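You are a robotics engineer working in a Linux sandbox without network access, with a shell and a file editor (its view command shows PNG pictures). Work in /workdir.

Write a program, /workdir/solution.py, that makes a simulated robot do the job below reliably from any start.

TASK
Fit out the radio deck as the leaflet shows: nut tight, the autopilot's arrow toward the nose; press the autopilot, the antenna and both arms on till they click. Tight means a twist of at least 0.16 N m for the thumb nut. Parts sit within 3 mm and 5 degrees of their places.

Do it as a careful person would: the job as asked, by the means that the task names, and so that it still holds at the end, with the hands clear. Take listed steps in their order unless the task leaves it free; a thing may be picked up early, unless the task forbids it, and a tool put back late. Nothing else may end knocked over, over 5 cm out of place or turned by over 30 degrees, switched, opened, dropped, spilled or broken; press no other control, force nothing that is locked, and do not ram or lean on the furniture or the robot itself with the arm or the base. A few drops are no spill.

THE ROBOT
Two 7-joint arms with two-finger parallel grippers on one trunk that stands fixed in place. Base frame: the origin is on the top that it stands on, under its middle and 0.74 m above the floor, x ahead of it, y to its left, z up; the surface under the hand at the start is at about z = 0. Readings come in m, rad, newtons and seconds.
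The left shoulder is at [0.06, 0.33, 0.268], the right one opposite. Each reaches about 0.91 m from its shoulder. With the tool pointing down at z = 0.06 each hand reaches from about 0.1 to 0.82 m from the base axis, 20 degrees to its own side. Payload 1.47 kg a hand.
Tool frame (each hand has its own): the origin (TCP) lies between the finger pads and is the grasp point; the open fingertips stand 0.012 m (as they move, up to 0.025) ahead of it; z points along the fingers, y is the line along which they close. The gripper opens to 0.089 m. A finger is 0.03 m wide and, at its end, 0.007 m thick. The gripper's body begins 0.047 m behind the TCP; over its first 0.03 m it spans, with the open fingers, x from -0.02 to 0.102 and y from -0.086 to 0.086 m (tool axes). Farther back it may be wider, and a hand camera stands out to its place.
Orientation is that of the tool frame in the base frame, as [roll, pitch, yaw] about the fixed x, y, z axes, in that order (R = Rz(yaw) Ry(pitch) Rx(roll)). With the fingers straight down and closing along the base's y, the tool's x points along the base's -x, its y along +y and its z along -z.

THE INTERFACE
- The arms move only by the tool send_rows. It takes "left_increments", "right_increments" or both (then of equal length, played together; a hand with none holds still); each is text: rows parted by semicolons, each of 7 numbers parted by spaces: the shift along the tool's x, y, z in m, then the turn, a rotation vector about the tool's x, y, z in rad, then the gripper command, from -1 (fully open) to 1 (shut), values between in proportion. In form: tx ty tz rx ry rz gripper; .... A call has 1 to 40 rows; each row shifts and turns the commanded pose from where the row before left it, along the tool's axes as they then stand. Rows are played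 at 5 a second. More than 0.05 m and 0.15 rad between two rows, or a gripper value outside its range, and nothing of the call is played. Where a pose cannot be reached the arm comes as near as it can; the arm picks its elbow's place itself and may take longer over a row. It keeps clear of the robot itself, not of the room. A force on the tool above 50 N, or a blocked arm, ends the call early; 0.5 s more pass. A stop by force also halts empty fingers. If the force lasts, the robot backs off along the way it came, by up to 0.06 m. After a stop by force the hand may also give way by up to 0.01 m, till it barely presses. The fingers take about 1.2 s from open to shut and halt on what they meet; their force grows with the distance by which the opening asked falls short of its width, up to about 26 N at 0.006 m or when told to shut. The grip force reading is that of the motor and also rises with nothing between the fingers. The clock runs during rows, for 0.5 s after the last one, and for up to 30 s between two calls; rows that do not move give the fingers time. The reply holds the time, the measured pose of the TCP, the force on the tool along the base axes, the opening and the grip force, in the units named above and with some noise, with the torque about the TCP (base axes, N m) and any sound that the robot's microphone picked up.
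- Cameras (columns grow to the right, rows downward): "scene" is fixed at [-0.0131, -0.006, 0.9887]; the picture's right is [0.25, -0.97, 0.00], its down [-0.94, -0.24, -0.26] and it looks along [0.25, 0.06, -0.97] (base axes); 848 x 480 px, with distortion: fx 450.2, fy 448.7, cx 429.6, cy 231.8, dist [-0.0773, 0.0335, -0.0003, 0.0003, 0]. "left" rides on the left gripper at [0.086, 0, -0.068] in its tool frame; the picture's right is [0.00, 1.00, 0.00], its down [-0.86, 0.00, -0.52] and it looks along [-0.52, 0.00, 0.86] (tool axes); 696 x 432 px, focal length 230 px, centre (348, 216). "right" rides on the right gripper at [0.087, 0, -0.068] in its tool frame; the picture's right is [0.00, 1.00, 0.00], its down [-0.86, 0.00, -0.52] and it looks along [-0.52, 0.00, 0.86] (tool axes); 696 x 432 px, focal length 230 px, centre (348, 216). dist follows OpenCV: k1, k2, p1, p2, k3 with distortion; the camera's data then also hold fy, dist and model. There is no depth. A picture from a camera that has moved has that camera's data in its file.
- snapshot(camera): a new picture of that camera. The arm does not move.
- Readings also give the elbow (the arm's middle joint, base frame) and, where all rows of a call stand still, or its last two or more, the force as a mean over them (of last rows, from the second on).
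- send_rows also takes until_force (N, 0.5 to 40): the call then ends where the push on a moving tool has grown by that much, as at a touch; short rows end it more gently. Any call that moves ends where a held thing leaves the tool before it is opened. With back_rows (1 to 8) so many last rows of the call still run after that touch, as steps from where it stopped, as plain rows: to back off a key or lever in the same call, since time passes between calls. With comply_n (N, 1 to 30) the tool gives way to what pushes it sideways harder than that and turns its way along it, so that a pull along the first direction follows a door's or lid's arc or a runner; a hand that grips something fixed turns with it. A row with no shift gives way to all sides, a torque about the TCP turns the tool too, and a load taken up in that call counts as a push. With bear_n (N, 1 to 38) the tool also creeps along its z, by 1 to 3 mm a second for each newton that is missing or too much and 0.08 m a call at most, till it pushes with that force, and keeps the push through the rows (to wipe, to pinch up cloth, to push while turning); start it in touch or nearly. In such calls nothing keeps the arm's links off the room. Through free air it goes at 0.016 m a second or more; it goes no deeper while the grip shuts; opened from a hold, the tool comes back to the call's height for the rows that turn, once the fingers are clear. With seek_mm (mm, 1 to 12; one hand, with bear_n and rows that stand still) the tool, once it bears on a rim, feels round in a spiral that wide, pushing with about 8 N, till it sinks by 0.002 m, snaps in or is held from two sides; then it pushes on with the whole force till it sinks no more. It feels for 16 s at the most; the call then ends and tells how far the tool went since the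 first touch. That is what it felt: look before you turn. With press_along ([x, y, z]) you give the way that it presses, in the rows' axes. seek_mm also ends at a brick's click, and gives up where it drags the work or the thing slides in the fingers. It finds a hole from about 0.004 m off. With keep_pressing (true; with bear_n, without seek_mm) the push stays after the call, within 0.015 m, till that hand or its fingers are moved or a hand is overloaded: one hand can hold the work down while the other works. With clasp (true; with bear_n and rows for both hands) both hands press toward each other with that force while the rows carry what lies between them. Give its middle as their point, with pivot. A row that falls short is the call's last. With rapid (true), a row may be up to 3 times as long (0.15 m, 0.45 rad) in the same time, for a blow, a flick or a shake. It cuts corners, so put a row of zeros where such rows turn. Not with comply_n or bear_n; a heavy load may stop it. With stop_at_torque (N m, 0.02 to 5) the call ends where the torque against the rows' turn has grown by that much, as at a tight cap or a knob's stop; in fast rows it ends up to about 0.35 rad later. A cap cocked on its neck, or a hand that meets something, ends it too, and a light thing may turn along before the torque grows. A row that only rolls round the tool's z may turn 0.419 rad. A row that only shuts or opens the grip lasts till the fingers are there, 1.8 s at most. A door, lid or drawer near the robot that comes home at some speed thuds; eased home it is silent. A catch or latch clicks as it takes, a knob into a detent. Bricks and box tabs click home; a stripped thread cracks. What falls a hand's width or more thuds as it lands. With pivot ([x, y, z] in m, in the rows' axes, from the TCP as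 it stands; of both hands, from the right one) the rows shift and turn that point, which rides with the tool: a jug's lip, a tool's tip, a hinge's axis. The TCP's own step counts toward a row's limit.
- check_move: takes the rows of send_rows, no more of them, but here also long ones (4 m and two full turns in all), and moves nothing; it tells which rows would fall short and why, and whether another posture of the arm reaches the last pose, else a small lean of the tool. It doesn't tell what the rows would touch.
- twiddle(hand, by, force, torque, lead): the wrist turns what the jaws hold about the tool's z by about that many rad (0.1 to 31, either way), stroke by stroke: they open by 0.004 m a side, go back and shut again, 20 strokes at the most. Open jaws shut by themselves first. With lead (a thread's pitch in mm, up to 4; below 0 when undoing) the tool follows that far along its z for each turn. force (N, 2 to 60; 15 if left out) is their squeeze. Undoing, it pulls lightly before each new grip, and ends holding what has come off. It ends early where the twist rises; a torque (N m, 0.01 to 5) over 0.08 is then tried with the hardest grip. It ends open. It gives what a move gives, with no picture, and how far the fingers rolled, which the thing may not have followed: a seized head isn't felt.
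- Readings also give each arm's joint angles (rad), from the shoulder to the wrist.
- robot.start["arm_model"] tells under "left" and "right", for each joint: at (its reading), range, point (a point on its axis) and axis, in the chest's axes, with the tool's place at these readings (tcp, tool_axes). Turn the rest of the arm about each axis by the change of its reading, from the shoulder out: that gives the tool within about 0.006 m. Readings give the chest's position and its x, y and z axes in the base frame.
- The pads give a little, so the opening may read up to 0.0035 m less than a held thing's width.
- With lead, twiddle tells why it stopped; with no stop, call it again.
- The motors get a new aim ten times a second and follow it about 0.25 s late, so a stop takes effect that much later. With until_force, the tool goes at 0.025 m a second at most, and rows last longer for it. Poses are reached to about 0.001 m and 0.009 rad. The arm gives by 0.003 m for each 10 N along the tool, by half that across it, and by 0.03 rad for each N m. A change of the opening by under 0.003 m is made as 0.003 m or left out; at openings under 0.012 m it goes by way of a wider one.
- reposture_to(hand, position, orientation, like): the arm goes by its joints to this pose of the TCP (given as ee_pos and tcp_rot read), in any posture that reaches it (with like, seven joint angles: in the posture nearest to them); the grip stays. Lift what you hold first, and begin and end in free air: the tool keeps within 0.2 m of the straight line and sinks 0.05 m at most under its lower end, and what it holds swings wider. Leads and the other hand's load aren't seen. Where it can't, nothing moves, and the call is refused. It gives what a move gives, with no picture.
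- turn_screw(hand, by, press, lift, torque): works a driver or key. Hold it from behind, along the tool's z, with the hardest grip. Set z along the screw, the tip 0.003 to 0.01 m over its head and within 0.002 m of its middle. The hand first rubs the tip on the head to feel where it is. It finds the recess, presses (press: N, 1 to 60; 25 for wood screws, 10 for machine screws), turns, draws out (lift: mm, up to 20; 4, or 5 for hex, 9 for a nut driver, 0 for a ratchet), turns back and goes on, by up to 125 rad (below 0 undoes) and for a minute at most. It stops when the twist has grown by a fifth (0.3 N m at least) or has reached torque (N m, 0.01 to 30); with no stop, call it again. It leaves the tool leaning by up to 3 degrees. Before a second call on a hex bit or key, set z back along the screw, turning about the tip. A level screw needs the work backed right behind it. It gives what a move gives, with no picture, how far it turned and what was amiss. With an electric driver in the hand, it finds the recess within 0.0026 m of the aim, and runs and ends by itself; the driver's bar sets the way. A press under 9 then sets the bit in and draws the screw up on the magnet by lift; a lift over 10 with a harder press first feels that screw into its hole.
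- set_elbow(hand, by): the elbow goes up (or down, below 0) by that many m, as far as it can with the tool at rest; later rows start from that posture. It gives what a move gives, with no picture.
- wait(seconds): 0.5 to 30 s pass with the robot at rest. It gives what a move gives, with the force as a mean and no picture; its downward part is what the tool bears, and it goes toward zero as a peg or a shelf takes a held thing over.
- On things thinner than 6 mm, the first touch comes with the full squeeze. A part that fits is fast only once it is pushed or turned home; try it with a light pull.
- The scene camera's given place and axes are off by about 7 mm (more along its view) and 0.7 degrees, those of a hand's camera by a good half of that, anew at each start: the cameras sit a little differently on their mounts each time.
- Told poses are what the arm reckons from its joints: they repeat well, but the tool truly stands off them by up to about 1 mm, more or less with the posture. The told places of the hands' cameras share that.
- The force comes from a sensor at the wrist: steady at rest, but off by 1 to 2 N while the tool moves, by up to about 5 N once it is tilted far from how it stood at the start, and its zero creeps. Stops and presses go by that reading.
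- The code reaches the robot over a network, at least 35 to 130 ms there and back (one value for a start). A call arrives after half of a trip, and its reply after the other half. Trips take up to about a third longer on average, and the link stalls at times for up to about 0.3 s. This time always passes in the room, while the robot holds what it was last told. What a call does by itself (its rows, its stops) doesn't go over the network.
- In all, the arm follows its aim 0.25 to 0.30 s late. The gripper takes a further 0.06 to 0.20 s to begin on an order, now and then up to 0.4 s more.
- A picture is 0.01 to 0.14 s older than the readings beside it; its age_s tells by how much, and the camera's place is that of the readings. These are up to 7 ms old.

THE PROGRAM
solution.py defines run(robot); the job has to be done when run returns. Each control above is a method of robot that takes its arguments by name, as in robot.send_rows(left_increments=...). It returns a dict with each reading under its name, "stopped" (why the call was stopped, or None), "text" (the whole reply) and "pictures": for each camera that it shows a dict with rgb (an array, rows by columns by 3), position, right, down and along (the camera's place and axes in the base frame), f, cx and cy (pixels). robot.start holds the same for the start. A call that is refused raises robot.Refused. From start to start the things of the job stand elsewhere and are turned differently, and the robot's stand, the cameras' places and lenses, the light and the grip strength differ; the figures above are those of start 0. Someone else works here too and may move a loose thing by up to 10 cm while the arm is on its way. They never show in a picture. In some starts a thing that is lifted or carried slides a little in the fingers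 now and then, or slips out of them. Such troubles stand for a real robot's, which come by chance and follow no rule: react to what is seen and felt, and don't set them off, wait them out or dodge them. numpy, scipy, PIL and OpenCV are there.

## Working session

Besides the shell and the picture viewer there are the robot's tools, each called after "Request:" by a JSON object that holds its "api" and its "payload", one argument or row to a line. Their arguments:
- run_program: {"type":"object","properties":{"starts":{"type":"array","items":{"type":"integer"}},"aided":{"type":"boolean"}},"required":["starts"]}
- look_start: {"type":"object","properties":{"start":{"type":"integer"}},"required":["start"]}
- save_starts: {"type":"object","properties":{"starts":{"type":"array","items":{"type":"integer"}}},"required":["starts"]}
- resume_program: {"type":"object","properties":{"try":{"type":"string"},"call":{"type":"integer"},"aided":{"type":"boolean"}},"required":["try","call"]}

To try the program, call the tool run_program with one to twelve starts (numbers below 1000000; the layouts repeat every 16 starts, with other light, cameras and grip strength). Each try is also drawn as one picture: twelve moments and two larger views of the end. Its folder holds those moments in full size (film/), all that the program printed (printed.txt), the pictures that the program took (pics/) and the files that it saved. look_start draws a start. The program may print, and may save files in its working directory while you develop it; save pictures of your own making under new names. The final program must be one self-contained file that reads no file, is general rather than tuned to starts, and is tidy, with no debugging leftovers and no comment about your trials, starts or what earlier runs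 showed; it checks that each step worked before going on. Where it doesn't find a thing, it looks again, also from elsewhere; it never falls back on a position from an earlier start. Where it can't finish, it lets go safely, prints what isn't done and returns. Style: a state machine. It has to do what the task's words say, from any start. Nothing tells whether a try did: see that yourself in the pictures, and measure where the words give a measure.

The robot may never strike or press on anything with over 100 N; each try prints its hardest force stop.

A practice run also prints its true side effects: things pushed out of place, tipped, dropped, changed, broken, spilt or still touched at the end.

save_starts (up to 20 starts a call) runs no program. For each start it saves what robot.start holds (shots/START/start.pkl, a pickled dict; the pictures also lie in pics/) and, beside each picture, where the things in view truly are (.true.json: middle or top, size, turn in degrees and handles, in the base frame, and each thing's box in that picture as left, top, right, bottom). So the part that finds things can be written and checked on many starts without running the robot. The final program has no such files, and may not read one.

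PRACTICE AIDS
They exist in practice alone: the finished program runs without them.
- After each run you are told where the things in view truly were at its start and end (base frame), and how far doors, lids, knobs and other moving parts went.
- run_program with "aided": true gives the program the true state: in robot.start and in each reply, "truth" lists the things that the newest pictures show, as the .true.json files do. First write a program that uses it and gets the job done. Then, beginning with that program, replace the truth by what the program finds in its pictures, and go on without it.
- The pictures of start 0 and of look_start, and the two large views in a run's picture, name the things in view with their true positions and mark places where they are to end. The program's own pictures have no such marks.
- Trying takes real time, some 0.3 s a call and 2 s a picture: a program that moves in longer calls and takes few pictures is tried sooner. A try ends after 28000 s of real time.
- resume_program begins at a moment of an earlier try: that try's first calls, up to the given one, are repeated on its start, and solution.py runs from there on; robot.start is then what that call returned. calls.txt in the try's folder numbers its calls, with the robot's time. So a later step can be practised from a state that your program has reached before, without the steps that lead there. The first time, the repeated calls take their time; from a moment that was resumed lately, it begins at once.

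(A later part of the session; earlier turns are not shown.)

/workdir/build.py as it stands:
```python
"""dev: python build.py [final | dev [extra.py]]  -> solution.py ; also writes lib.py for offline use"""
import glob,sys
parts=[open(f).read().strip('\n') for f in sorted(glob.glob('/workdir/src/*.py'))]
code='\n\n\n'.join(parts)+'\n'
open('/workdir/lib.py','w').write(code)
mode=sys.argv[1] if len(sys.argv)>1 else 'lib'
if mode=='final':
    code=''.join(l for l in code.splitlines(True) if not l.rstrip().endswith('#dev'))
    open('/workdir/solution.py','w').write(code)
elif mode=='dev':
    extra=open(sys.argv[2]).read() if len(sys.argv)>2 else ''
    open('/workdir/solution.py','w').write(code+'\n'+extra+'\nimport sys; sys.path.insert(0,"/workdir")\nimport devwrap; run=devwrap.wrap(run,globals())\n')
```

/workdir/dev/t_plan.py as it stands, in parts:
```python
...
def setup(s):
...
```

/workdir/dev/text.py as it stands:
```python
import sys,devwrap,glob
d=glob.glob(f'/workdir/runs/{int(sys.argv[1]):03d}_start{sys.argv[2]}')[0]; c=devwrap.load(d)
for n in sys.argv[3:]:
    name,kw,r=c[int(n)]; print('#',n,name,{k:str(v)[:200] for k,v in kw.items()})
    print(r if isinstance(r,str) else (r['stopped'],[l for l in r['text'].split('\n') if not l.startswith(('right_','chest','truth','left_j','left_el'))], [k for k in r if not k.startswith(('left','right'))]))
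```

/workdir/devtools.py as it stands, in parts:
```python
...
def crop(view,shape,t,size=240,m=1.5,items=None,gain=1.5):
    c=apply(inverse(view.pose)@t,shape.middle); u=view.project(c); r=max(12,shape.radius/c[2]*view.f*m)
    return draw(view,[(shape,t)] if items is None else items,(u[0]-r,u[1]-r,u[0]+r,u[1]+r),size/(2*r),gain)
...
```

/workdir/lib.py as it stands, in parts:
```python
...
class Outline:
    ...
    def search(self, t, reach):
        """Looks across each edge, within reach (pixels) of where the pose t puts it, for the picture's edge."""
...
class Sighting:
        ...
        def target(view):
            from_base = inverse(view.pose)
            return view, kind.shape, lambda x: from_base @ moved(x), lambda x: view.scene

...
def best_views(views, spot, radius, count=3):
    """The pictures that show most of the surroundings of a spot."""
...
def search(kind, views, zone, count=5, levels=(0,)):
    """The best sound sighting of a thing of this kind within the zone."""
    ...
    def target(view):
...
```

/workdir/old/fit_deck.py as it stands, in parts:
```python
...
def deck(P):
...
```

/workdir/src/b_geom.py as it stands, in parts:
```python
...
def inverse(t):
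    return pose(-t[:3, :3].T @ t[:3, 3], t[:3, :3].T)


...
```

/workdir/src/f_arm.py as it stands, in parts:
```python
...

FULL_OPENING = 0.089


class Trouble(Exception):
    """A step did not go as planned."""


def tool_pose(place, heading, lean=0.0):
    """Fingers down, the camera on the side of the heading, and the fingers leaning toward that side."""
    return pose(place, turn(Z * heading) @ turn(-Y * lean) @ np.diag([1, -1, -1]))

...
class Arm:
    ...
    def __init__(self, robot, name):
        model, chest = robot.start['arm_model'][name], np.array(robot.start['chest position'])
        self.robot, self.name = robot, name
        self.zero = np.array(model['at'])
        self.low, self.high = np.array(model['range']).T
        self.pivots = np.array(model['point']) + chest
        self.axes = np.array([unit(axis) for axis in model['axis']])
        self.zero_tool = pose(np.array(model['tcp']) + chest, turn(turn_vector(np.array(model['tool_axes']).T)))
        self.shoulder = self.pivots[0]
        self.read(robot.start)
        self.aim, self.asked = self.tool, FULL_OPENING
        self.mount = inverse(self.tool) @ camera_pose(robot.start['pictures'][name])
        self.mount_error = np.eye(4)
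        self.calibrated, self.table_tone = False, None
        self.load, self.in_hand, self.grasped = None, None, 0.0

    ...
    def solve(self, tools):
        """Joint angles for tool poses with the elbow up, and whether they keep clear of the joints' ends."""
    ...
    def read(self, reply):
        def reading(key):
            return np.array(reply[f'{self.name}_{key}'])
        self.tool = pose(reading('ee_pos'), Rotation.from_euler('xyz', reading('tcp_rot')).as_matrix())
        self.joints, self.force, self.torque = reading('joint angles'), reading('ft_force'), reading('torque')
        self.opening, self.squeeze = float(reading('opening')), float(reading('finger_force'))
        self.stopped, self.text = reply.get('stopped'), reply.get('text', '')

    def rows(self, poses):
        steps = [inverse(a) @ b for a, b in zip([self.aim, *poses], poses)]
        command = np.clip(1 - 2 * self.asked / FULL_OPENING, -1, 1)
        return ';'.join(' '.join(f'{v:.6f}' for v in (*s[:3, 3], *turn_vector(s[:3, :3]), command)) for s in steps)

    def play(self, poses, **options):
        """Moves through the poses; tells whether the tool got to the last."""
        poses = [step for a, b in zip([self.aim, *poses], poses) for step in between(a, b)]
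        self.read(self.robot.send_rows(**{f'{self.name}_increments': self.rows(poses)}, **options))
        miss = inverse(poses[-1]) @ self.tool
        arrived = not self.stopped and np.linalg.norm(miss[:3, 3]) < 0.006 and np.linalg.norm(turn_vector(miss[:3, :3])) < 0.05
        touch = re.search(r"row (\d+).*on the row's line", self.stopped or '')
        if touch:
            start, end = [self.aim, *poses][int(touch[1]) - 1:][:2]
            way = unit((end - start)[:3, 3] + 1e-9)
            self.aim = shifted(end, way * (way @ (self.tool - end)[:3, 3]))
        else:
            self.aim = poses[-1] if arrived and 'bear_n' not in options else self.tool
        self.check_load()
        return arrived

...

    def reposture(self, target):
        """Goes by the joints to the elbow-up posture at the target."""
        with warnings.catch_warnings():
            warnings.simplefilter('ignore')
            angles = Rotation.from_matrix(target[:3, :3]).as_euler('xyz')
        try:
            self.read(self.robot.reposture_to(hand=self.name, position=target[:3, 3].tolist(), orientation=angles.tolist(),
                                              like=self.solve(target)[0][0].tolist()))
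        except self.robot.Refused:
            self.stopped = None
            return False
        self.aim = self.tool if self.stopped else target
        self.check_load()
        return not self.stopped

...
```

```bash
cd /workdir && cat devwrap.py devtools.py lg dev/t_plan.py dev/t_find.py; ls dev runs
```

```text
"""dev: records every call/reply in rec.pkl (pictures as png bytes) and writes log.txt; can replay"""
import pickle,time,cv2,numpy as np,traceback
np.set_printoptions(suppress=True,linewidth=220,precision=4)
def pack(r):
    r=dict(r); r['pictures']={c:dict(p,rgb=cv2.imencode('.png',p['rgb'])[1]) for c,p in (r.get('pictures') or {}).items() if c!='scene'}; return r
def unpack(r):
    r=dict(r); r['pictures']={c:dict(p,rgb=cv2.imdecode(p['rgb'],1)) for c,p in r['pictures'].items()}; return r
def load(d):
    out=[]
    with open(d+'/rec.pkl','rb') as f:
        while True:
            try: out.append(pickle.load(f))
            except EOFError: return out
class Rec:
    def __init__(s,robot,log):
        s._r=robot; s.start=robot.start; s.Refused=robot.Refused; s._f=open('rec.pkl','wb'); s._log=log; s._n=0; s._p=0
        pickle.dump(('start',{},pack(robot.start)),s._f)
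    def __getattr__(s,name):
        fn=getattr(s._r,name)
        def call(**kw):
            s._n+=1
            try: r=fn(**kw)
            except s.Refused as e:
                pickle.dump((name,kw,str(e)),s._f); s._f.flush(); s._log(f'  #{s._n} {name} REFUSED {e}'); raise
            pickle.dump((name,kw,pack(r)),s._f); s._f.flush()
            s._log(describe(s._n,name,kw,r)); return r
        return call
def describe(n,name,kw,r):
    h=kw.get('hand') or kw.get('camera') or ('left' if 'left_increments' in kw else 'right')
    if name=='snapshot': return f'  #{n} snap {h}'
    if name=='check_move': return f'  #{n} check {r["text"][:200]}'
    o={k:v for k,v in kw.items() if 'increments' not in k and k not in('hand','position','orientation','like')}
    rows=len(kw.get(h+'_increments','').split(';'))
    odd=[l for l in r['text'].split('\n') if l.strip() and not l.startswith(('left_','right_','clock','chest','truth','left joints','right joints')) and l!=r['stopped']]
    return f'  #{n} {name} {h[0]} n={rows} {o or ""} t={r["clock"]} p={r[h+"_ee_pos"]} f={r[h+"_ft_force"]} w={r[h+"_opening"]} q3={r[h+"_joint angles"][2]} {(r["stopped"] or "").replace("the force on the tool changed by as much as was asked; the commanded pose now lies on the row's line, as far along as the tool got","TOUCH")} | '+' '.join(odd)[:400]
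def wrap(run,g):
    def wrapped(robot):
        f=open('log.txt','w'); t0=time.process_time()
        def log(*a): print(*a,file=f); f.flush()
        g['note']=log
        try: run(Rec(robot,log))
        except Exception: log(traceback.format_exc()); raise
        finally: log('cpu',round(time.process_time()-t0,1))
    return wrapped
class Diverged(BaseException): pass
class Replay:
    class Refused(Exception): pass
    def __init__(s,d,stop=None,verbose=False): s._c=load(d); s.start=unpack(s._c[0][2]); s._n=0; s._stop=stop; s._v=verbose
    def __getattr__(s,name):
        def call(**kw):
            s._n+=1
            if s._n>=len(s._c) or s._n==s._stop: raise Diverged('end')
            n,k,r=s._c[s._n]
            if n!=name: raise Diverged(f'{s._n} {name} vs {n}')
            if isinstance(r,str): raise s.Refused(r)
            if s._v: print(describe(s._n,name,k,r))
            return unpack(r)
        return call
import sys,glob,pickle,time; sys.path.insert(0,'/workdir')
from lib import *
import lib,devwrap
from util import sheet
OFF={s:k for k,v in {(0.0,0.0):(0,4,6),(0.05,.25):(1,11),(0,.3):(13,),(.05,.15):(8,9,10),(0,.1):(2,),(.05,.05):(3,5,7,12,14,15)}.items() for s in v}
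def true_deck(s): return flat_pose(.3117+OFF[s%16][0],.0406+OFF[s%16][1],0)
def views(d):
    """arms, list of views (with .n call number, .truth)"""
    c=devwrap.load(d)
    class R: start=devwrap.unpack(c[0][2])
    arms={h:Arm(R,h) for h in ('left','right')}; out=[]
    for i,(n,k,r) in enumerate(c[1:],1):
        if isinstance(r,str): continue
        if n=='snapshot' and k['camera'] in arms:
            v=View(devwrap.unpack(r)['pictures'][k['camera']],arms[k['camera']]); v.n=i; v.truth=r.get('truth'); out.append(v)
        elif 'left_ee_pos' in r:
            for a in arms.values(): a.read(r)
    return arms,out
def surveys(): return {int(d.split('start')[1]):d for d in sorted(glob.glob('/workdir/runs/01[01]_start*'))}
def draw(view,items,box=None,scale=1,gain=1.3):
    """items: (shape, world pose[, colour])"""
    im=(view.rgb[:,:,::-1]*gain).clip(0,255).astype('u1')
    if box is None: box=(0,0,im.shape[1],im.shape[0])
    x0,y0,x1,y1=[max(0,int(b)) for b in box]
    im=cv2.resize(im[y0:y1,x0:x1],None,fx=scale,fy=scale,interpolation=cv2.INTER_CUBIC)
    for it in items:
        t=inverse(view.pose)@it[1]; o=Outline(view,it[0],t,(),max(1,4/scale))
        for p in (o.pixels+0.5-(x0,y0))*scale-0.5:
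            cv2.circle(im,(int(round(p[0]*8)),int(round(p[1]*8))),5,it[2] if len(it)>2 else (0,255,0),-1,cv2.LINE_AA,3)
    return im
def crop(view,shape,t,size=240,m=1.5,items=None,gain=1.5):
    c=apply(inverse(view.pose)@t,shape.middle); u=view.project(c); r=max(12,shape.radius/c[2]*view.f*m)
    return draw(view,[(shape,t)] if items is None else items,(u[0]-r,u[1]-r,u[0]+r,u[1]+r),size/(2*r),gain)
def ortho(v,T,x0,x1,y0,y1,z,res=0.4):
    U,V=np.meshgrid(np.arange(y1,y0,-res),np.arange(x1,x0,-res))
    P=apply(inverse(v.pose)@T,np.dstack([V,U,np.full_like(U,z)])/1000)
    im=(v.sample(v.project(P))[:,:,::-1]*1.3).clip(0,255).astype('u1').copy()
    for y in range(int(np.ceil(y0/10))*10+10,y1,10):
        c=int((y1-y)/res); im[::6,c]=(0,255,255)
        if y%20==0: cv2.putText(im,str(y),(c-10,12),0,0.35,(0,0,255))
    for x in range(int(np.ceil(x0/10))*10+10,x1,10):
        r=int((x1-x)/res); im[r,::6]=(0,255,255); cv2.putText(im,str(x),(2,r+4),0,0.35,(0,0,255))
    return im
#!/bin/sh
# lg RUN START [from-pattern [n]]
f=$(ls -d /workdir/runs/$(printf %03d $1)_start$2)/log.txt
grep -v "STATE\| snap left\| snap right\|^  File\|^    " $f | sed 's/ n=[0-9]*  t=/ t=/; s/ q3=[-0-9.]*//; s/ *| *$//; s/reposture_to/rp/; s/send_rows/sr/' | awk -v p="${3:-STEP}" '$0~p{f=1} f' | head -${4:-200} | cut -c1-${W:-330}
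from devtools import *
import traceback
cal=pickle.load(open('dev/cal.pkl','rb')); S=surveys()
K={k.name:k for k in LOOSE+[DECK,BOARD]}
def setup(s):
    arms,V=views(S[s]); arms['left'].mount_error=twist(cal[s][0][:6]); A=[arms['left'],arms['right']]
    room=Room(A)
    for n,p in pickle.load(open(f'dev/found{s}.pkl','rb')):
        if n=='deck': room.deck.pose=p
        elif n=='leaflet': room.boards.append(Thing(BOARD,p))
        elif n in K: next(t for t in room.loose if t.kind is K[n] and t.pose is None).pose=p
    for v in V: v.expect(room.things())
    room.chart(V); return A,room,V
def desc(m):
    t=m.source@m.grip; g=m.target@m.grip
    return f"{m.arm.name[0]} c{m.cost:.1f} w{m.width*1000:.0f} tilt{np.degrees(np.arccos(-t[2,2].clip(-1,1))):.0f}>{np.degrees(np.arccos(-g[2,2].clip(-1,1))):.0f} tip{(apply(m.grip,(0,0,fingertip(m.width)))*1000).round()} sp{m.spare*1000:.1f}/{m.release*1000:.1f}"+(f" out{(m.way_out*1000).round()}" if m.way_out.any() else '')+('' if m.final else f" via {m.target[:2,3].round(2)} up{m.target[2,2]:.1f}")
if __name__=='__main__':
  for s in map(int,sys.argv[1].split(',')):
    A,room,V=setup(s); print('START',s,len(room.clutter))
    for st in STEPS:
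        th=next(t for t in room.loose if t.kind is st.kind and not t.fixed); seat=room.deck.pose@st.seat; out=[]; t0=time.time()
        try:
            for k in range(4):
                m=Planner(room,A,th,seat,st.steepest).next_move(); out.append(desc(m)); th.pose=m.target
                if m.final: break
        except Trouble as e: out.append('TROUBLE '+str(e))
        th.pose=seat; th.fixed=True
        if len(sys.argv)>2 or len(out)>1 or 'TROUBLE' in out[0] or 'out' in out[0] or m.cost>4.5: print(f'  {st.name[:14]:14s} {time.time()-t0:.1f}s',' | '.join(out))
from label import *
import lib
cal=pickle.load(open('dev/cal.pkl','rb')); S=surveys()
NM={'peg strip':'peg strip','antenna holder':'antenna holder','servo':'tail servo','battery':'battery pack','antenna':'satellite antenna'}
verbose=len(sys.argv)>2
if verbose: lib.note=lambda *a:print('    ',*a)
for s in map(int,sys.argv[1].split(',')):
    t0=time.time(); arms,V=views(S[s]); t1=time.time()
    stand=Thing(Kind('stand',stand_shape([a.shoulder for a in arms.values()]),UNKNOWN),np.eye(4))
    sc,D=find_standing(DECK,V[:1],np.arange(0.2,0.5,0.015),np.arange(-0.2,0.6,0.015),rad(np.arange(-24,25,6)))
    t2=time.time(); print('START',s,'deck',round(sc),((inverse(cal[s][1])@D)[:2,3]*1000).round(),round(np.degrees(np.arctan2(D[1,0],D[0,0])),1))
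    arms['left'].mount_error=twist(cal[s][0][:6]); D=cal[s][1]
    things=[stand,Thing(DECK,D)]
    for v in V: v.expect(things)
    TT={(t['name'],tuple(t['centre'])):t for v in V for t in v.truth if 'centre' in t}
    for k in range(3):
        sc,B=find_standing(BOARD,[V[0],V[7],V[8]],D[0,3]+np.arange(0.11,0.27,0.015),D[1,3]+np.arange(-0.7,0.9,0.03),rad([-3,0,3]))
        sg=Sighting(BOARD,B,[V[0],V[7],V[8]],(0.01,0.02,0.0004,0.003,0.003,0.05),(12,8,5,3))
        if k==0 or verbose: print('  board',round(sc),apply(B,(.0965,0,0))[:2].round(3),apply(sg.pose,(.0965,0,0))[:2].round(3),round(np.degrees(np.arctan2(sg.pose[1,0],sg.pose[0,0])),1),round(sg.support,2),round(sg.agreement,2),[(c[:2],t['yaw']+90) for (n,c),t in TT.items() if n=='radio deck leaflet'] if k==0 else '')
        things.append(Thing(BOARD,sg.pose))
        for v in V: v.add(BOARD.shape,sg.pose)
    t3=time.time()
    zone=[(0.04,D[1,3]-0.29),(D[0,3]+0.25,D[1,3]+0.42)]
    for kind in LOOSE:
        for _ in range(1):
            g=search(kind,V,zone)
            if g is None: print('  ',kind.name,'NOT FOUND'); continue
            for v in V: v.add(kind.shape,g.pose)
            things.append(Thing(kind,g.pose))
            c=apply(g.pose,kind.shape.middle); tr=min([t for (n,_),t in TT.items() if n==NM.get(kind.name,kind.name)],key=lambda t:np.linalg.norm(t['centre']-c))
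            e=(c-tr['centre'])*1000; tilt=np.degrees(np.arccos(g.pose[2,2].clip(-1,1))); dy=wrap(np.arctan2(g.pose[1,0],g.pose[0,0])-rad(tr['yaw']+SH[tr['name']][1])); n=len(kind.symmetries)
            dy=0 if n>2 else np.degrees(wrap(dy*n)/n)
            bad=np.abs(e).max()>(3.5 if kind is STRIP else 2.5) or abs(tilt-tr['tilt'])>6 or abs(dy)>5
            if bad or verbose or g.support<0.75 or g.agreement<0.4: print('  ',kind.name,'BAD' if bad else '',e.round(1),f'tilt {tilt:.0f}/{tr["tilt"]} dyaw {dy:.1f} sup {g.support:.2f} agr {g.agreement:.2f}')
    print('  time',np.round([t1-t0,t2-t1,t3-t2,time.time()-t3],1))
    pickle.dump([(t.kind.name,t.pose) for t in things],open(f'dev/found{s}.pkl','wb'))
dev:
cal.pkl
col.pkl
found0.pkl
found1.pkl
found11.pkl
found13.pkl
found2.pkl
found3.pkl
found4.pkl
found5.pkl
found6.pkl
found7.pkl
found8.pkl
found9.pkl
label.py
show_found.py
survey.py
t_find.py
t_plan.py
text.py

runs:
002_start1
003_start2
004_start4
005_start0
006_start13
007_start0
008_start4
009_start4
010_start1
010_start13
011_start0
011_start11
011_start2
011_start3
011_start4
011_start5
011_start6
011_start7
011_start8
011_start9
012_start0
013_start0
014_start0
```

```bash
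cd /workdir && W=260 ./lg 13 0 "STEP thumb" 100 | head -120
```

```text
==== STEP thumb nut
move left 0.0 final tip [0.  0.  8.5] z [ 0.  0. -1.] 0.0253 0.006 0.003 [0. 0. 0.]
  #74 rp l t=112.1 p=[0.394, 0.2548, 0.115] f=[-0.1, -0.1, 0.2] w=0.0185
  #75 sr l t=113.3 p=[0.394, 0.2548, 0.115] f=[0.0, -0.2, 0.0] w=0.0374
hover [-0.1  0.3 -0. ] [-0.  -0.  -2.7] sup 1.00 agr 0.62 px 856 share 1.00 sd [0.3 0.2 0.4]
  #77 sr l n=6 {'until_force': 6} t=116.6 p=[0.3939, 0.2552, 0.0585] f=[-0.2, -0.2, 0.1] w=0.0374
hover [ 1.3  0.4 -0. ] [-0.  -0.   0.2] sup 0.10 agr -0.97 px 1553 share 1.00 sd [0.8 0.6 0.4]
TROUBLE the part is not where it was
  #79 sr l t=118.3 p=[0.3941, 0.2553, 0.1155] f=[0.3, 0.0, -0.1] w=0.0374
  #80 sr l t=119.9 p=[0.3942, 0.2552, 0.1154] f=[0.0, -0.2, 0.1] w=0.0889
  #81 rp l t=122.4 p=[0.3935, 0.2547, 0.1606] f=[0.1, -0.3, 0.0] w=0.0889
  #83 rp l t=125.5 p=[0.3941, 0.2547, 0.1599] f=[-0.1, -0.1, 0.1] w=0.0889
  #85 rp l t=129.4 p=[0.394, 0.2552, 0.1601] f=[0.4, 0.0, 0.2] w=0.0889
thumb nut at [ 0.352   0.3341 -0.    ] up 1.00 score 1103 agree 0.59 support 0.98 px 1922 share 1.00
move left 0.0 final tip [0.  0.  8.5] z [ 0.  0. -1.] 0.0253 0.006 0.003 [0. 0. 0.]
  #87 rp l t=133.5 p=[0.3521, 0.3342, 0.1149] f=[0.1, -0.2, 0.2] w=0.0889
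  #88 sr l t=135.1 p=[0.3519, 0.3342, 0.1148] f=[0.0, -0.2, 0.2] w=0.0374
hover [ 0. -0. -0.] [-0.  -0.  -3.5] sup 0.96 agr 0.63 px 864 share 1.00 sd [0.3 0.2 0.4]
  #90 sr l n=6 {'until_force': 6} t=138.4 p=[0.3519, 0.3339, 0.0578] f=[-0.1, 0.1, -0.6] w=0.0374
hover [ 0.2  0.2 -0. ] [ 0.  0. -3.] sup 1.00 agr 0.62 px 1562 share 1.00 sd [0.3 0.2 0.4]
  #92 sr l n=3 {'until_force': 6} t=140.4 p=[0.3518, 0.3346, 0.0324] f=[0.0, 0.0, 0.3] w=0.0374
  #93 sr l t=141.8 p=[0.3519, 0.3347, 0.0324] f=[-0.1, -0.3, 0.1] w=0.0245
in hand * [-0.   0.5  0.4] [ 0.1 -0.1 -0.3] sup 0.90 agr 0.58 px 2165 share 0.99 sd [0.7 0.2 0.7]
  #95 sr l t=143.8 p=[0.3518, 0.3345, 0.1173] f=[0.1, -0.3, -0.3] w=0.0245
  #96 rp l t=145.7 p=[0.3021, 0.0404, 0.1178] f=[0.0, 0.1, -0.1] w=0.0245
deck [ 0.5 -0.2 -0.1] [-0.   0.   0.1] sup 0.92 agr 0.48 px 24525 share 0.72 sd [0.1 0.4 0.3]
in hand * [-0.6  0.4  0.7] [-0.1  1.8 -0. ] sup 1.00 agr 0.45 px 2140 share 1.00 sd [0.7 0.2 0.7]
  #98 sr l t=147.1 p=[0.3043, 0.0405, 0.1043] f=[0.1, -0.1, -0.1] w=0.0245
deck [ 0.3 -0.1  0.2] [-0.   0.   0.1] sup 0.89 agr 0.47 px 25525 share 0.68 sd [0.1 0.2 0.2]
in hand * [-0.1  0.   0.1] [-0.1  0.1 -0. ] sup 1.00 agr 0.45 px 2132 share 1.00 sd [0.6 0.2 0.6]
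  #100 sr l n=7 {'until_force': 5} t=149.1 p=[0.304, 0.0398, 0.0951] f=[0.0, -0.2, -0.1] w=0.0245 stopped in row 5 (left hand): TOUCH
height [-0.4 -0.4 10. ]
  #101 twiddle l n=1 {'by': 25, 'force': 15, 'torque': 0.22, 'lead': 1.0} t=212.2 p=[0.3035, 0.0395, 0.0926] f=[-0.4, 0.1, 0.1] w=0.0374  | fingers rolled: 18.5 strokes: 7
twiddle height [-0.9 -0.7  7.5]
  #102 twiddle l n=1 {'by': 25, 'force': 15, 'torque': 0.22, 'lead': 1.0} t=273.9 p=[0.3035, 0.0389, 0.0901] f=[-0.4, 0.1, -0.2] w=0.0374  | fingers rolled: 15.708 strokes: 6
twiddle height [-0.9 -1.3  5. ]
  #103 twiddle l n=1 {'by': 25, 'force': 15, 'torque': 0.22, 'lead': 1.0} t=319.8 p=[0.3033, 0.0392, 0.0884] f=[-0.4, -0.1, -0.1] w=0.0374 the twist at the wrist rose to the torque asked for | fingers rolled: 6.754 strokes: 5 stopped: the twist at the wrist ro
twiddle height [-1.1 -1.   3.3]
  #104 sr l t=321.0 p=[0.3033, 0.0392, 0.0883] f=[-0.3, 0.1, -0.3] w=0.0315
  #105 sr l t=322.4 p=[0.3038, 0.0369, 0.1399] f=[-0.1, 0.0, -0.2] w=0.0315
left at [ 0.   0.1 -1. ] [ 0.3 -1.   0.7] sup 0.97 agr 0.36 px 1094 share 1.00 sd [1.1 0.6 1.6]
==== STEP front servo arm
move left 1.1 final tip [-3.   0.   6.2] z [ 0.  0. -1.] 0.012 0.006 0.003 [0. 0. 0.]
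  #107 rp l t=324.5 p=[0.1591, 0.0734, 0.1144] f=[-0.3, 0.0, -0.3] w=0.0315
  #108 sr l t=325.5 p=[0.1592, 0.0732, 0.1144] f=[-0.2, -0.3, -0.1] w=0.0234
hover [0.3 0.2 0. ] [ 0.   0.  -0.4] sup 0.91 agr 0.62 px 542 share 1.00 sd [0.5 0.2 0.4]
  #110 sr l n=6 {'until_force': 6} t=328.6 p=[0.1603, 0.0736, 0.0628] f=[0.0, 0.0, 0.1] w=0.0234
hover [0.3 0.  0. ] [-0.  -0.   0.1] sup 1.00 agr 0.59 px 879 share 1.00 sd [0.3 0.1 0.4]
  #112 sr l n=3 {'until_force': 6} t=330.4 p=[0.16, 0.0741, 0.0453] f=[-0.1, 0.1, 0.3] w=0.0234
  #113 sr l t=331.8 p=[0.16, 0.074, 0.0453] f=[-0.2, 0.0, 0.1] w=0.0119
in hand * [ 0.2  0.5 -0. ] [0.1 0.  0. ] sup 0.90 agr -0.25 px 1058 share 0.99 sd [1.2 0.2 1.3]
  #115 sr l t=333.7 p=[0.16, 0.0738, 0.1159] f=[-0.2, -0.1, -0.1] w=0.0119
  #116 rp l t=336.4 p=[0.3219, 0.0722, 0.1163] f=[-0.2, 0.1, 0.1] w=0.0119
deck [ 0.  -0.2 -0.2] [-0.  0.  0.] sup 0.97 agr 0.49 px 24128 share 0.64 sd [0.1 0.4 0.3]
in hand * [0.2 0.4 0.1] [ 0.  -0.6 -0.2] sup 0.97 agr 0.22 px 1075 share 0.99 sd [1.2 0.2 1.3]
  #118 sr l t=338.0 p=[0.3219, 0.0726, 0.0908] f=[-0.3, 0.2, 0.1] w=0.0119
deck [-0.  -0.2  0.1] [0. 0. 0.] sup 0.96 agr 0.49 px 29725 share 0.62 sd [0.1 0.4 0.2]
in hand * [-0.1  0.  -0.1] [-0.   0.5 -0.1] sup 1.00 agr 0.24 px 1059 share 0.99 sd [1.2 0.2 1.3]
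  #120 sr l n=5 {'until_force': 5} t=340.3 p=[0.3226, 0.0718, 0.0789] f=[-0.4, 0.0, 1.1] w=0.0119 stopped in row 5 (left hand): TOUCH
height [ 0.2 -0.2  0.8]
  #121 sr l n=8 {'bear_n': 30, 'press_along': [-0.0018433179540820964, -0.0010239509658849471, 0.9999977768491998]} t=342.6 p=[0.3229, 0.0714, 0.0768] f=[-9.8, 8.3, 29.0] w=0.0119  | heard: snap
press height [ 0.5 -0.6 -1.3]
  #122 sr l t=344.0 p=[0.3227, 0.0716, 0.0768] f=[-0.2, 0.0, 0.1] w=0.0175
  #123 sr l t=345.6 p=[0.3224, 0.0723, 0.1283] f=[-0.2, 0.0, 0.0] w=0.0175
left at [ 0.5 -0.2  0.6] [-0.1 -0.1  0.1] sup 1.00 agr 0.53 px 649 share 1.00 sd [0.3 1.2 2. ]
==== STEP rear servo arm
move left 1.1 final tip [3.  0.  6.2] z [ 0.  0. -1.] 0.012 0.006 0.003 [0. 0. 0.]
  #125 rp l t=348.9 p=[0.1309, -0.0317, 0.1154] f=[-0.2, -0.3, 0.2] w=0.0175
  #126 sr l t=349.9 p=[0.1321, -0.0313, 0.1152] f=[-0.3, 0.1, 0.2] w=0.0234
hover [0.9 0.9 0. ] [0. 0. 0.] sup 1.00 agr 0.61 px 511 share 1.00 sd [0.4 0.2 0.4]
  #128 sr l n=6 {'until_force': 6} t=353.0 p=[0.1329, -0.03, 0.0636] f=[-0.4, -0.1, 0.2] w=0.0234
hover [-0.  -0.2  0. ] [-0.  -0.   0.1] sup 1.00 agr 0.55 px 820 share 1.00 sd [0.4 0.2 0.4]
  #130 sr l n=3 {'until_force': 6} t=354.7 p=[0.1327, -0.0305, 0.0452] f=[-0.2, -0.1, 0.4] w=0.0234
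  #131 sr l t=356.1 p=[0.1327, -0.0306, 0.0451] f=[-0.2, -0.1, 0.2] w=0.0119
in hand * [0.1 0.5 0.3] [ 0.  -0.3 -0.1] sup 0.85 agr -0.26 px 996 share 0.99 sd [1.2 0.2 1.3]
  #133 sr l t=358.0 p=[0.1325, -0.0298, 0.1161] f=[-0.3, -0.1, -0.3] w=0.0119
  #134 rp l t=360.8 p=[0.3223, 0.0094, 0.116] f=[-0.3, -0.1, 0.2] w=0.0119
deck [ 0.  -0.4 -0.1] [ 0. -0. -0.] sup 1.00 agr 0.47 px 14288 share 0.58 sd [0.2 0.2 0.3]
in hand * [-0.1  0.6  0.5] [ 0.1 -0.4  0.4] sup 0.91 agr 0.03 px 979 share 0.99 sd [1.3 0.2 1.3]
  #136 sr l t=362.3 p=[0.3226, 0.0095, 0.0907] f=[-0.2, 0.1, -0.1] w=0.0119
deck [ 0.1 -0.4 -0. ] [ 0. -0.  0.] sup 0.97 agr 0.49 px 15840 share 0.53 sd [0.2 0.2 0.3]
in hand * [ 0.1 -0.  -0. ] [ 0.  -0.1 -0.2] sup 1.00 agr 0.31 px 991 share 0.99 sd [1.3 0.2 1.3]
  #138 sr l n=5 {'until_force': 5} t=364.3 p=[0.3221, 0.0096, 0.0817] f=[-0.8, 0.0, 0.0] w=0.0119 stopped in row 5 (left hand): TOUCH
height [-0.5  0.3  3.5]
  #139 sr l n=2 {'bear_n': 10, 'seek_mm': 4, 'press_along': [-0.006992730839790415, 0.002800538624163999, 0.9999716289469521]} t=372.7 p=[0.321, 0.0098, 0.0787] f=[-0.1, 0.0, 0.9] w=0.0119 stopped in row 2 (left hand): it sank and bears again, or is held from 
seek height [-1.6  0.5  0.5]
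  #140 sr l n=8 {'bear_n': 30, 'press_along': [-0.006992730839790415, 0.002800538624163999, 0.9999716289469521]} t=374.9 p=[0.3215, 0.009, 0.0771] f=[-9.0, 9.7, 29.6] w=0.0119  | heard: snap
press height [-1.1 -0.3 -1.1]
  #141 sr l t=376.5 p=[0.3214, 0.0092, 0.077] f=[-0.2, -0.1, -0.3] w=0.0175
  #142 sr l t=378.1 p=[0.3197, 0.0108, 0.1263] f=[-0.3, -0.2, -0.4] w=0.0175
left at [-0.1 -0.6  1.2] [-0.9 -1.   1.1] sup 1.00 agr 0.55 px 620 share 1.00 sd [0.3 1.3 2.1]
==== STEP battery
move left 0.5 final tip [-6.  0.  2.] z [ 0.  0. -1.] 0.034 0.006 0.003 [0. 0. 0.]
  #144 rp l t=380.6 p=[0.4086, 0.1837, 0.1148] f=[-0.3, 0.1, -0.1] w=0.0175
  #145 sr l t=382.0 p=[0.4086, 0.1836, 0.1148] f=[-0.5, 0.0, -0.1] w=0.0455
hover [-0.1  0.1 -0.1] [-0.  -0.  -0.1] sup 0.96 agr 0.38 px 3473 share 1.00 sd [0.2 0.2 0.4]
  #147 sr l n=6 {'until_force': 6} t=385.4 p=[0.4084, 0.1837, 0.0573] f=[-0.4, 0.0, -0.3] w=0.0455
hover [ 0.2 -0.   0. ] [0. 0. 0.] sup 0.94 agr 0.40 px 6032 share 1.00 sd [0.2 0.2 0.3]
  #149 sr l n=4 {'until_force': 6} t=387.7 p=[0.4088, 0.1833, 0.025] f=[-0.5, -0.1, 0.0] w=0.0455
  #150 sr l t=389.1 p=[0.4087, 0.1833, 0.0249] f=[-0.4, -0.2, 0.1] w=0.0339
```

View /workdir/start0/pics/000_scene.png

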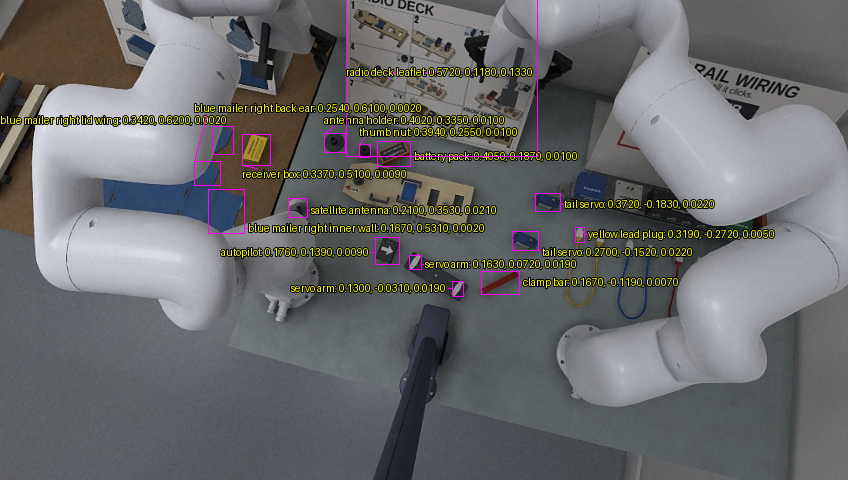

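```bash
cd /workdir && W=300 ./lg 13 0 "STEP battery" 200 | grep -v "hover\| rp " | sed -n '8,200p' | cut -c1-300; echo; W=300 ./lg 14 0 "." 30; ./py dev/text.py 13 0 139 | head -30
```

```text
  #152 sr l t=391.2 p=[0.4085, 0.1833, 0.1097] f=[-0.8, 0.1, -0.9] w=0.0339
deck [ 0.  0. -0.] [-0.  0.  0.] sup 0.97 agr 0.50 px 35725 share 0.78 sd [0.1 0.1 0.1]
in hand * [ 0.6  0.5 -0. ] [ 0.3 -0.1 -0.1] sup 0.82 agr 0.47 px 8912 share 1.00 sd [0.3 0.1 0.3]
  #155 sr l t=394.8 p=[0.3175, 0.1858, 0.074] f=[-0.1, -0.2, -0.7] w=0.0339
deck [-0.4  0.1 -0.6] [-0.   0.1  0.1] sup 0.91 agr 0.47 px 45650 share 0.70 sd [0.1 0.1 0.1]
in hand * [-0.   0.1  0.1] [-0.4  0.1 -0.1] sup 0.76 agr 0.49 px 8908 share 1.00 sd [0.5 0.1 0.4]
  #157 sr l n=5 {'until_force': 5} t=396.8 p=[0.3177, 0.1852, 0.0667] f=[-0.5, -1.3, -0.2] w=0.0339 stopped in row 5 (left hand): TOUCH
height [ 0.6 -0.2  7.6]
  #158 sr l n=2 {'bear_n': 10, 'seek_mm': 4, 'press_along': [0.004868384279246128, -0.0001939939434701899, 0.9999881305299905]} t=399.1 p=[0.3173, 0.1849, 0.059] f=[-1.0, 0.2, 0.8] w=0.0339 stopped in row 2 (left hand): it sank and bears again, or is held from two sides; the commanded pose is now th
seek height [ 0.2 -0.5 -0.1]
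  #159 sr l t=400.0 p=[0.3174, 0.1848, 0.0589] f=[-0.5, 0.0, 0.2] w=0.0403
  #160 sr l t=401.8 p=[0.3183, 0.1848, 0.1399] f=[-0.3, 0.2, -0.3] w=0.0403
left at [-0.3  0.1 -0.9] [ 0.1  0.5 -0. ] sup 0.94 agr 0.43 px 3628 share 0.99 sd [0.6 0.3 0.9]
==== STEP autopilot
move left 0.9 final tip [0.  0.  5.5] z [ 0.  0. -1.] 0.036 0.006 0.003 [0. 0. 0.]
  #163 sr l t=407.2 p=[0.1749, 0.1405, 0.1154] f=[-0.3, -0.2, 0.0] w=0.0483
  #165 sr l n=6 {'until_force': 6} t=410.7 p=[0.175, 0.1402, 0.0552] f=[-0.4, 0.4, -0.2] w=0.0483
  #167 sr l n=3 {'until_force': 6} t=412.7 p=[0.1753, 0.1399, 0.0298] f=[-0.7, 0.0, -0.1] w=0.0483
  #168 sr l t=413.9 p=[0.1754, 0.1398, 0.0299] f=[-0.6, 0.0, 0.4] w=0.036
in hand * [ 0.4  0.4 -0.7] [0.2 0.9 0.3] sup 0.95 agr 0.53 px 6704 share 1.00 sd [0.3 0.2 0.4]
  #170 sr l t=416.0 p=[0.1752, 0.1398, 0.1154] f=[-0.4, 0.4, -0.6] w=0.036
deck [-0.1 -0.2 -0.2] [-0.  0.  0.] sup 0.96 agr 0.50 px 32450 share 0.70 sd [0.1 0.1 0.1]
in hand * [ 0.2  0.4 -0.5] [0.1 0.7 0.3] sup 0.96 agr 0.41 px 6692 share 1.00 sd [0.4 0.2 0.4]
  #173 sr l t=421.8 p=[0.3119, 0.1249, 0.0761] f=[-0.6, 0.2, -0.5] w=0.036
deck [ 0.  -0.1 -0.2] [-0.   0.   0.1] sup 0.86 agr 0.43 px 45144 share 0.64 sd [0.1 0.1 0.1]
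in hand * [-0.2  0.1  0. ] [-0.   0.4 -0.3] sup 0.78 agr 0.34 px 6668 share 1.00 sd [0.6 0.2 0.5]
  #175 sr l n=4 {'until_force': 5} t=423.8 p=[0.3126, 0.1245, 0.0672] f=[-0.8, -0.1, 1.6] w=0.036 stopped in row 4 (left hand): TOUCH
height [ 0.2 -0.6  2.1]
  #176 sr l n=8 {'bear_n': 30, 'press_along': [0.02262339649038249, -0.0007993494362259252, 0.9997437386509197]} t=425.9 p=[0.3127, 0.124, 0.0659] f=[-12.4, 6.2, 29.3] w=0.036
press height [ 0.3 -1.1  0.8]
  #177 sr l t=427.4 p=[0.3127, 0.124, 0.0658] f=[-0.3, -0.1, 0.1] w=0.042
  #178 sr l t=429.0 p=[0.3145, 0.1253, 0.1294] f=[-0.3, 0.0, 0.3] w=0.042
left at [ 0.4 -0.4  1.6] [-0.5 -1.6  0.1] sup 0.85 agr 0.44 px 3281 share 1.00 sd [0.7 0.2 1. ]
==== STEP antenna
move left 6.2 final tip [-0.7  0.  42.1] z [ 0.7071  0.     -0.7071] 0.042 0.006 0.003 [0. 0. 0.]
  #181 sr l t=435.6 p=[0.3147, 0.3925, 0.1148] f=[-0.6, -0.4, -0.1] w=0.0539
  #183 sr l n=7 {'until_force': 6} t=439.6 p=[0.2626, 0.3742, 0.0633] f=[-0.7, -0.1, -0.4] w=0.0539
  #185 sr l n=4 {'until_force': 6} t=442.1 p=[0.2362, 0.3651, 0.0375] f=[-0.7, -0.3, -0.3] w=0.0539
  #186 sr l t=443.7 p=[0.2371, 0.3658, 0.0377] f=[-0.7, -0.8, 0.4] w=0.0416
in hand * [-0.6  0.6  1.8] [ 0.   0.8 -0.2] sup 0.97 agr 0.41 px 3720 share 1.00 sd [0.5 0.1 0.6]
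  #188 sr l t=445.8 p=[0.236, 0.3659, 0.1226] f=[-0.5, -0.3, -0.6] w=0.0416
deck [ 0.7 -0.3 -0.5] [-0.  0. -0.] sup 0.92 agr 0.43 px 32616 share 0.39 sd [0.2 0.1 0.1]
in hand * [0.6 0.2 0.4] [ 0.1 -0.6 -0.6] sup 0.58 agr -0.43 px 3836 share 1.00 sd [1.6 0.9 1.3]
in hand  [ 7.5 -0.3 11.9] [ 0.1 -1.4 -0.7] sup 0.24 agr -0.27 px 3352 share 1.00 sd [1.  0.8 1.3]
in hand  [ 3.4 -0.1  9.7] [ 0. -6.  0.] sup 0.23 agr -0.31 px 3568 share 1.00 sd [1.2 0.8 1.5]
in hand  [ 8.5 -0.1  8.3] [ 0.1 -0.5 -0.7] sup 0.20 agr -0.28 px 3508 share 1.00 sd [1.1 0.7 1.8]
in hand  [-7.7  0.  -5.7] [ 0.   6.2 -0.2] sup 0.04 agr -0.21 px 4460 share 1.00 sd [1.6 1.  1.4]
in hand  [ 8.9  1.3 11.6] [  0.2 -12.9  -0.7] sup 0.39 agr -0.26 px 4108 share 1.00 sd [1.1 0.5 1.2]
in hand  [-0.3  0.  11.6] [ -0.  -12.3   0.1] sup 0.24 agr -0.32 px 3748 share 1.00 sd [1.5 0.9 1.4]
  #191 sr l t=451.2 p=[0.3289, 0.2389, 0.1198] f=[-0.6, -0.6, -0.1] w=0.0416
deck [ 0.9 -0.4 -0.4] [-0.1  0.  -0. ] sup 0.88 agr 0.46 px 36652 share 0.47 sd [0.2 0.1 0.1]
in hand * [-0.4  0.2 -0.3] [-0.2 -0.1  1.1] sup 0.89 agr -0.39 px 3840 share 1.00 sd [0.7 0.4 1. ]
  #193 sr l n=9 {'until_force': 5} t=453.2 p=[0.3282, 0.2381, 0.1113] f=[-0.6, -0.7, -0.3] w=0.0416 stopped in row 5 (left hand): TOUCH
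height [-0.8 -0.2 15.5]
  #194 sr l n=2 {'bear_n': 10, 'seek_mm': 4, 'press_along': [0.7001136091052971, 0.004590683677448889, 0.7140167084662137]} t=471.5 p=[0.3266, 0.2378, 0.0965] f=[-1.5, -1.8, 9.5] w=0.0413  | the left tool went since the first touch: [-0.0025, -0.0001, -0.0007]
seek height [-2.4 -0.5  0.7]
  #195 sr l n=8 {'bear_n': 30, 'press_along': [0.7001136091052971, 0.004590683677448889, 0.7140167084662137]} t=473.7 p=[0.3286, 0.2375, 0.0942] f=[-3.2, 0.7, 27.9] w=0.0416  | heard: snap
press height [-0.4 -0.8 -1.6]
  #196 sr l t=475.3 p=[0.3286, 0.2375, 0.0941] f=[-0.5, -0.4, 0.2] w=0.0479
  #197 sr l t=477.0 p=[0.3697, 0.2254, 0.1314] f=[-0.6, -0.5, -0.1] w=0.0479
left at [ 0.1 -0.   0.3] [-0.3 -0.5  0. ] sup 0.95 agr -0.12 px 1984 share 1.00 sd [2.7 0.7 0.5]
cpu 38.3

# 139 send_rows {'left_increments': '0.000000 0.000000 0.000000 0.000000 0.000000 0.000000 1.000000;0.000000 0.000000 0.000000 0.000000 0.000000 0.000000 1.000000', 'bear_n': '10', 'seek_mm': '4', 'press_along': '[-0.006992730839790415, 0.002800538624163999, 0.9999716289469521]'}
('stopped in row 2 (left hand): it sank and bears again, or is held from two sides; the commanded pose is now the measured one', ['clock: 372.7', 'left_ee_pos: [0.321, 0.0098, 0.0787]', 'left_tcp_rot: [-3.124, -0.009, -1.557]', 'left_ft_force: [-0.1, 0.0, 0.9]', 'left_mean force: [-1.15, 0.23, 7.77]', 'left_torque: [0.0, -0.05, 0.0]', 'left_opening: 0.0119', 'left_finger_force: 26.4', "left joints allow a turn about the tool's z of: [2.269, -3.665]", 'the left tool went since the first touch: [-0.0013, 0.0005, -0.0032]', 'stopped in row 2 (left hand): it sank and bears again, or is held from two sides; the commanded pose is now the measured one'], ['stopped', 'text', 'clock', 'the left tool went since the first touch',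 'chest position', 'chest axes', 'stopped in row 2 (left hand)', 'truth', 'pictures'])grep: /workdir/runs/014_start0/log.txt: No such file or directory
```

```bash
cd /workdir && python - <<'EOF'
import re
p='src/f_arm.py'; s=open(p).read()
s=s.replace("""        self.robot, self.name = robot, name
        self.zero =""","""        self.robot, self.name, self.clicked = robot, name, False
        self.zero =""")
s=s.replace("""        self.joints, self.force, self.torque = reading('joint angles'), reading('ft_force'), reading('torque')
        self.opening, self.squeeze = float(reading('opening')), float(reading('finger_force'))
        self.stopped, self.text = reply.get('stopped'), reply.get('text', '')
""","""        self.joints, self.opening = reading('joint angles'), float(reading('opening'))
        self.stopped = reply.get('stopped') or ''
        self.clicked |= bool(re.search('snap|click', str(reply.get('heard'))))

    def call(self, control, **arguments):
        try:
            self.read(control(**arguments))
        except self.robot.Refused as refusal:
            self.stopped = ''
            raise Refusal(f'the robot refused: {refusal}') from refusal
""")
s=s.replace('''class Trouble(Exception):
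    """A step did not go as planned."""
''','''class Trouble(Exception):
    """A step did not go as planned."""


class Refusal(Trouble):
    """The robot did not take an order."""
''')
s=s.replace("""        self.read(self.robot.send_rows(**{f'{self.name}_increments': self.rows(poses)}, **options))
""","""        if len(poses) > MOST_ROWS:
            return self.play(poses[:MOST_ROWS], **options) and self.play(poses[MOST_ROWS:], **options)
        self.call(self.robot.send_rows, **{f'{self.name}_increments': self.rows(poses)}, **options)
""")
s=s.replace("FULL_OPENING = 0.089\n","FULL_OPENING, MOST_ROWS = 0.089, 40\n")
s=s.replace("""self.stopped or '')
        if touch""","""self.stopped)
        if touch""")
s=s.replace("""            self.read(self.robot.reposture_to(hand=self.name, position=target[:3, 3].tolist(), orientation=angles.tolist(),
                                              like=self.solve(target)[0][0].tolist()))
        except self.robot.Refused:
            self.stopped = None
            return False
""","""            self.call(self.robot.reposture_to, hand=self.name, position=target[:3, 3].tolist(), orientation=angles.tolist(),
                      like=self.solve(target)[0][0].tolist())
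        except Refusal:
            return False
""")
s=s.replace("""    def reposture(self, target):""","""    def bear_down(self, force, rows, **options):
        self.play([self.aim] * rows, bear_n=force, press_along=(-self.aim[2, :3]).tolist(), **options)

    def screw_on(self, angle, torque, pitch):
        \"\"\"Turns what lies between the jaws along its thread and leaves them open; tells whether it got tight.\"\"\"
        self.load = None
        self.call(self.robot.twiddle, hand=self.name, by=angle, force=15, torque=torque, lead=pitch)
        self.aim, self.asked = self.tool, self.opening
        return 'rose to the torque' in self.stopped

    def reposture(self, target):""")
open(p,'w').write(s)
EOF
grep -n "stopped" src/*.py | cut -c1-170
cat > dev/t6.py <<'EOF'
from t_plan import *
s=int(sys.argv[1]); A,room,V=setup(s)
th=next(t for t in room.loose if t.kind.name==sys.argv[2])
print(th.pose, inverse(room.deck.pose)@th.pose)
ims=[crop(v,th.shape,th.pose,330,2.6) for v in best_views(V,th.middle,0.05,3)]
cv2.imwrite('view/t6.png',np.hstack([cv2.resize(i,(330,330)) for i in ims]))
EOF
python build.py; cd dev 2>/dev/null && cd .. && cat py && ./py dev/t6.py 6 antenna
```

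```text
src/f_arm.py:92:        self.stopped = reply.get('stopped') or ''
src/f_arm.py:99:            self.stopped = ''
src/f_arm.py:114:        arrived = not self.stopped and np.linalg.norm(miss[:3, 3]) < 0.006 and np.linalg.norm(turn_vector(miss[:3, :3])) < 0.05
src/f_arm.py:115:        touch = re.search(r"row (\d+).*on the row's line", self.stopped)
src/f_arm.py:144:        return 'rose to the torque' in self.stopped
src/f_arm.py:156:        self.aim = self.tool if self.stopped else target
src/f_arm.py:158:        return not self.stopped
src/h_room.py:135:                if arm.stopped:
src/h_room.py:136:                    raise Trouble(f'the {arm.name} arm was stopped on its way')
#!/bin/sh
cd /workdir; export OMP_NUM_THREADS=1 OPENBLAS_NUM_THREADS=1; PYTHONPATH=/workdir:/workdir/dev:$PYTHONPATH exec python "$@"
[[-0.0003  0.1023  0.9947  0.3102]
 [ 0.      0.9947 -0.1023  0.2865]
 [-1.     -0.     -0.0003  0.0213]
 [ 0.      0.      0.      1.    ]] [[-0.0003  0.1028  0.9947 -0.0021]
 [ 0.      0.9947 -0.1028  0.2462]
 [-1.     -0.     -0.0003  0.0213]
 [ 0.      0.      0.      1.    ]]
```

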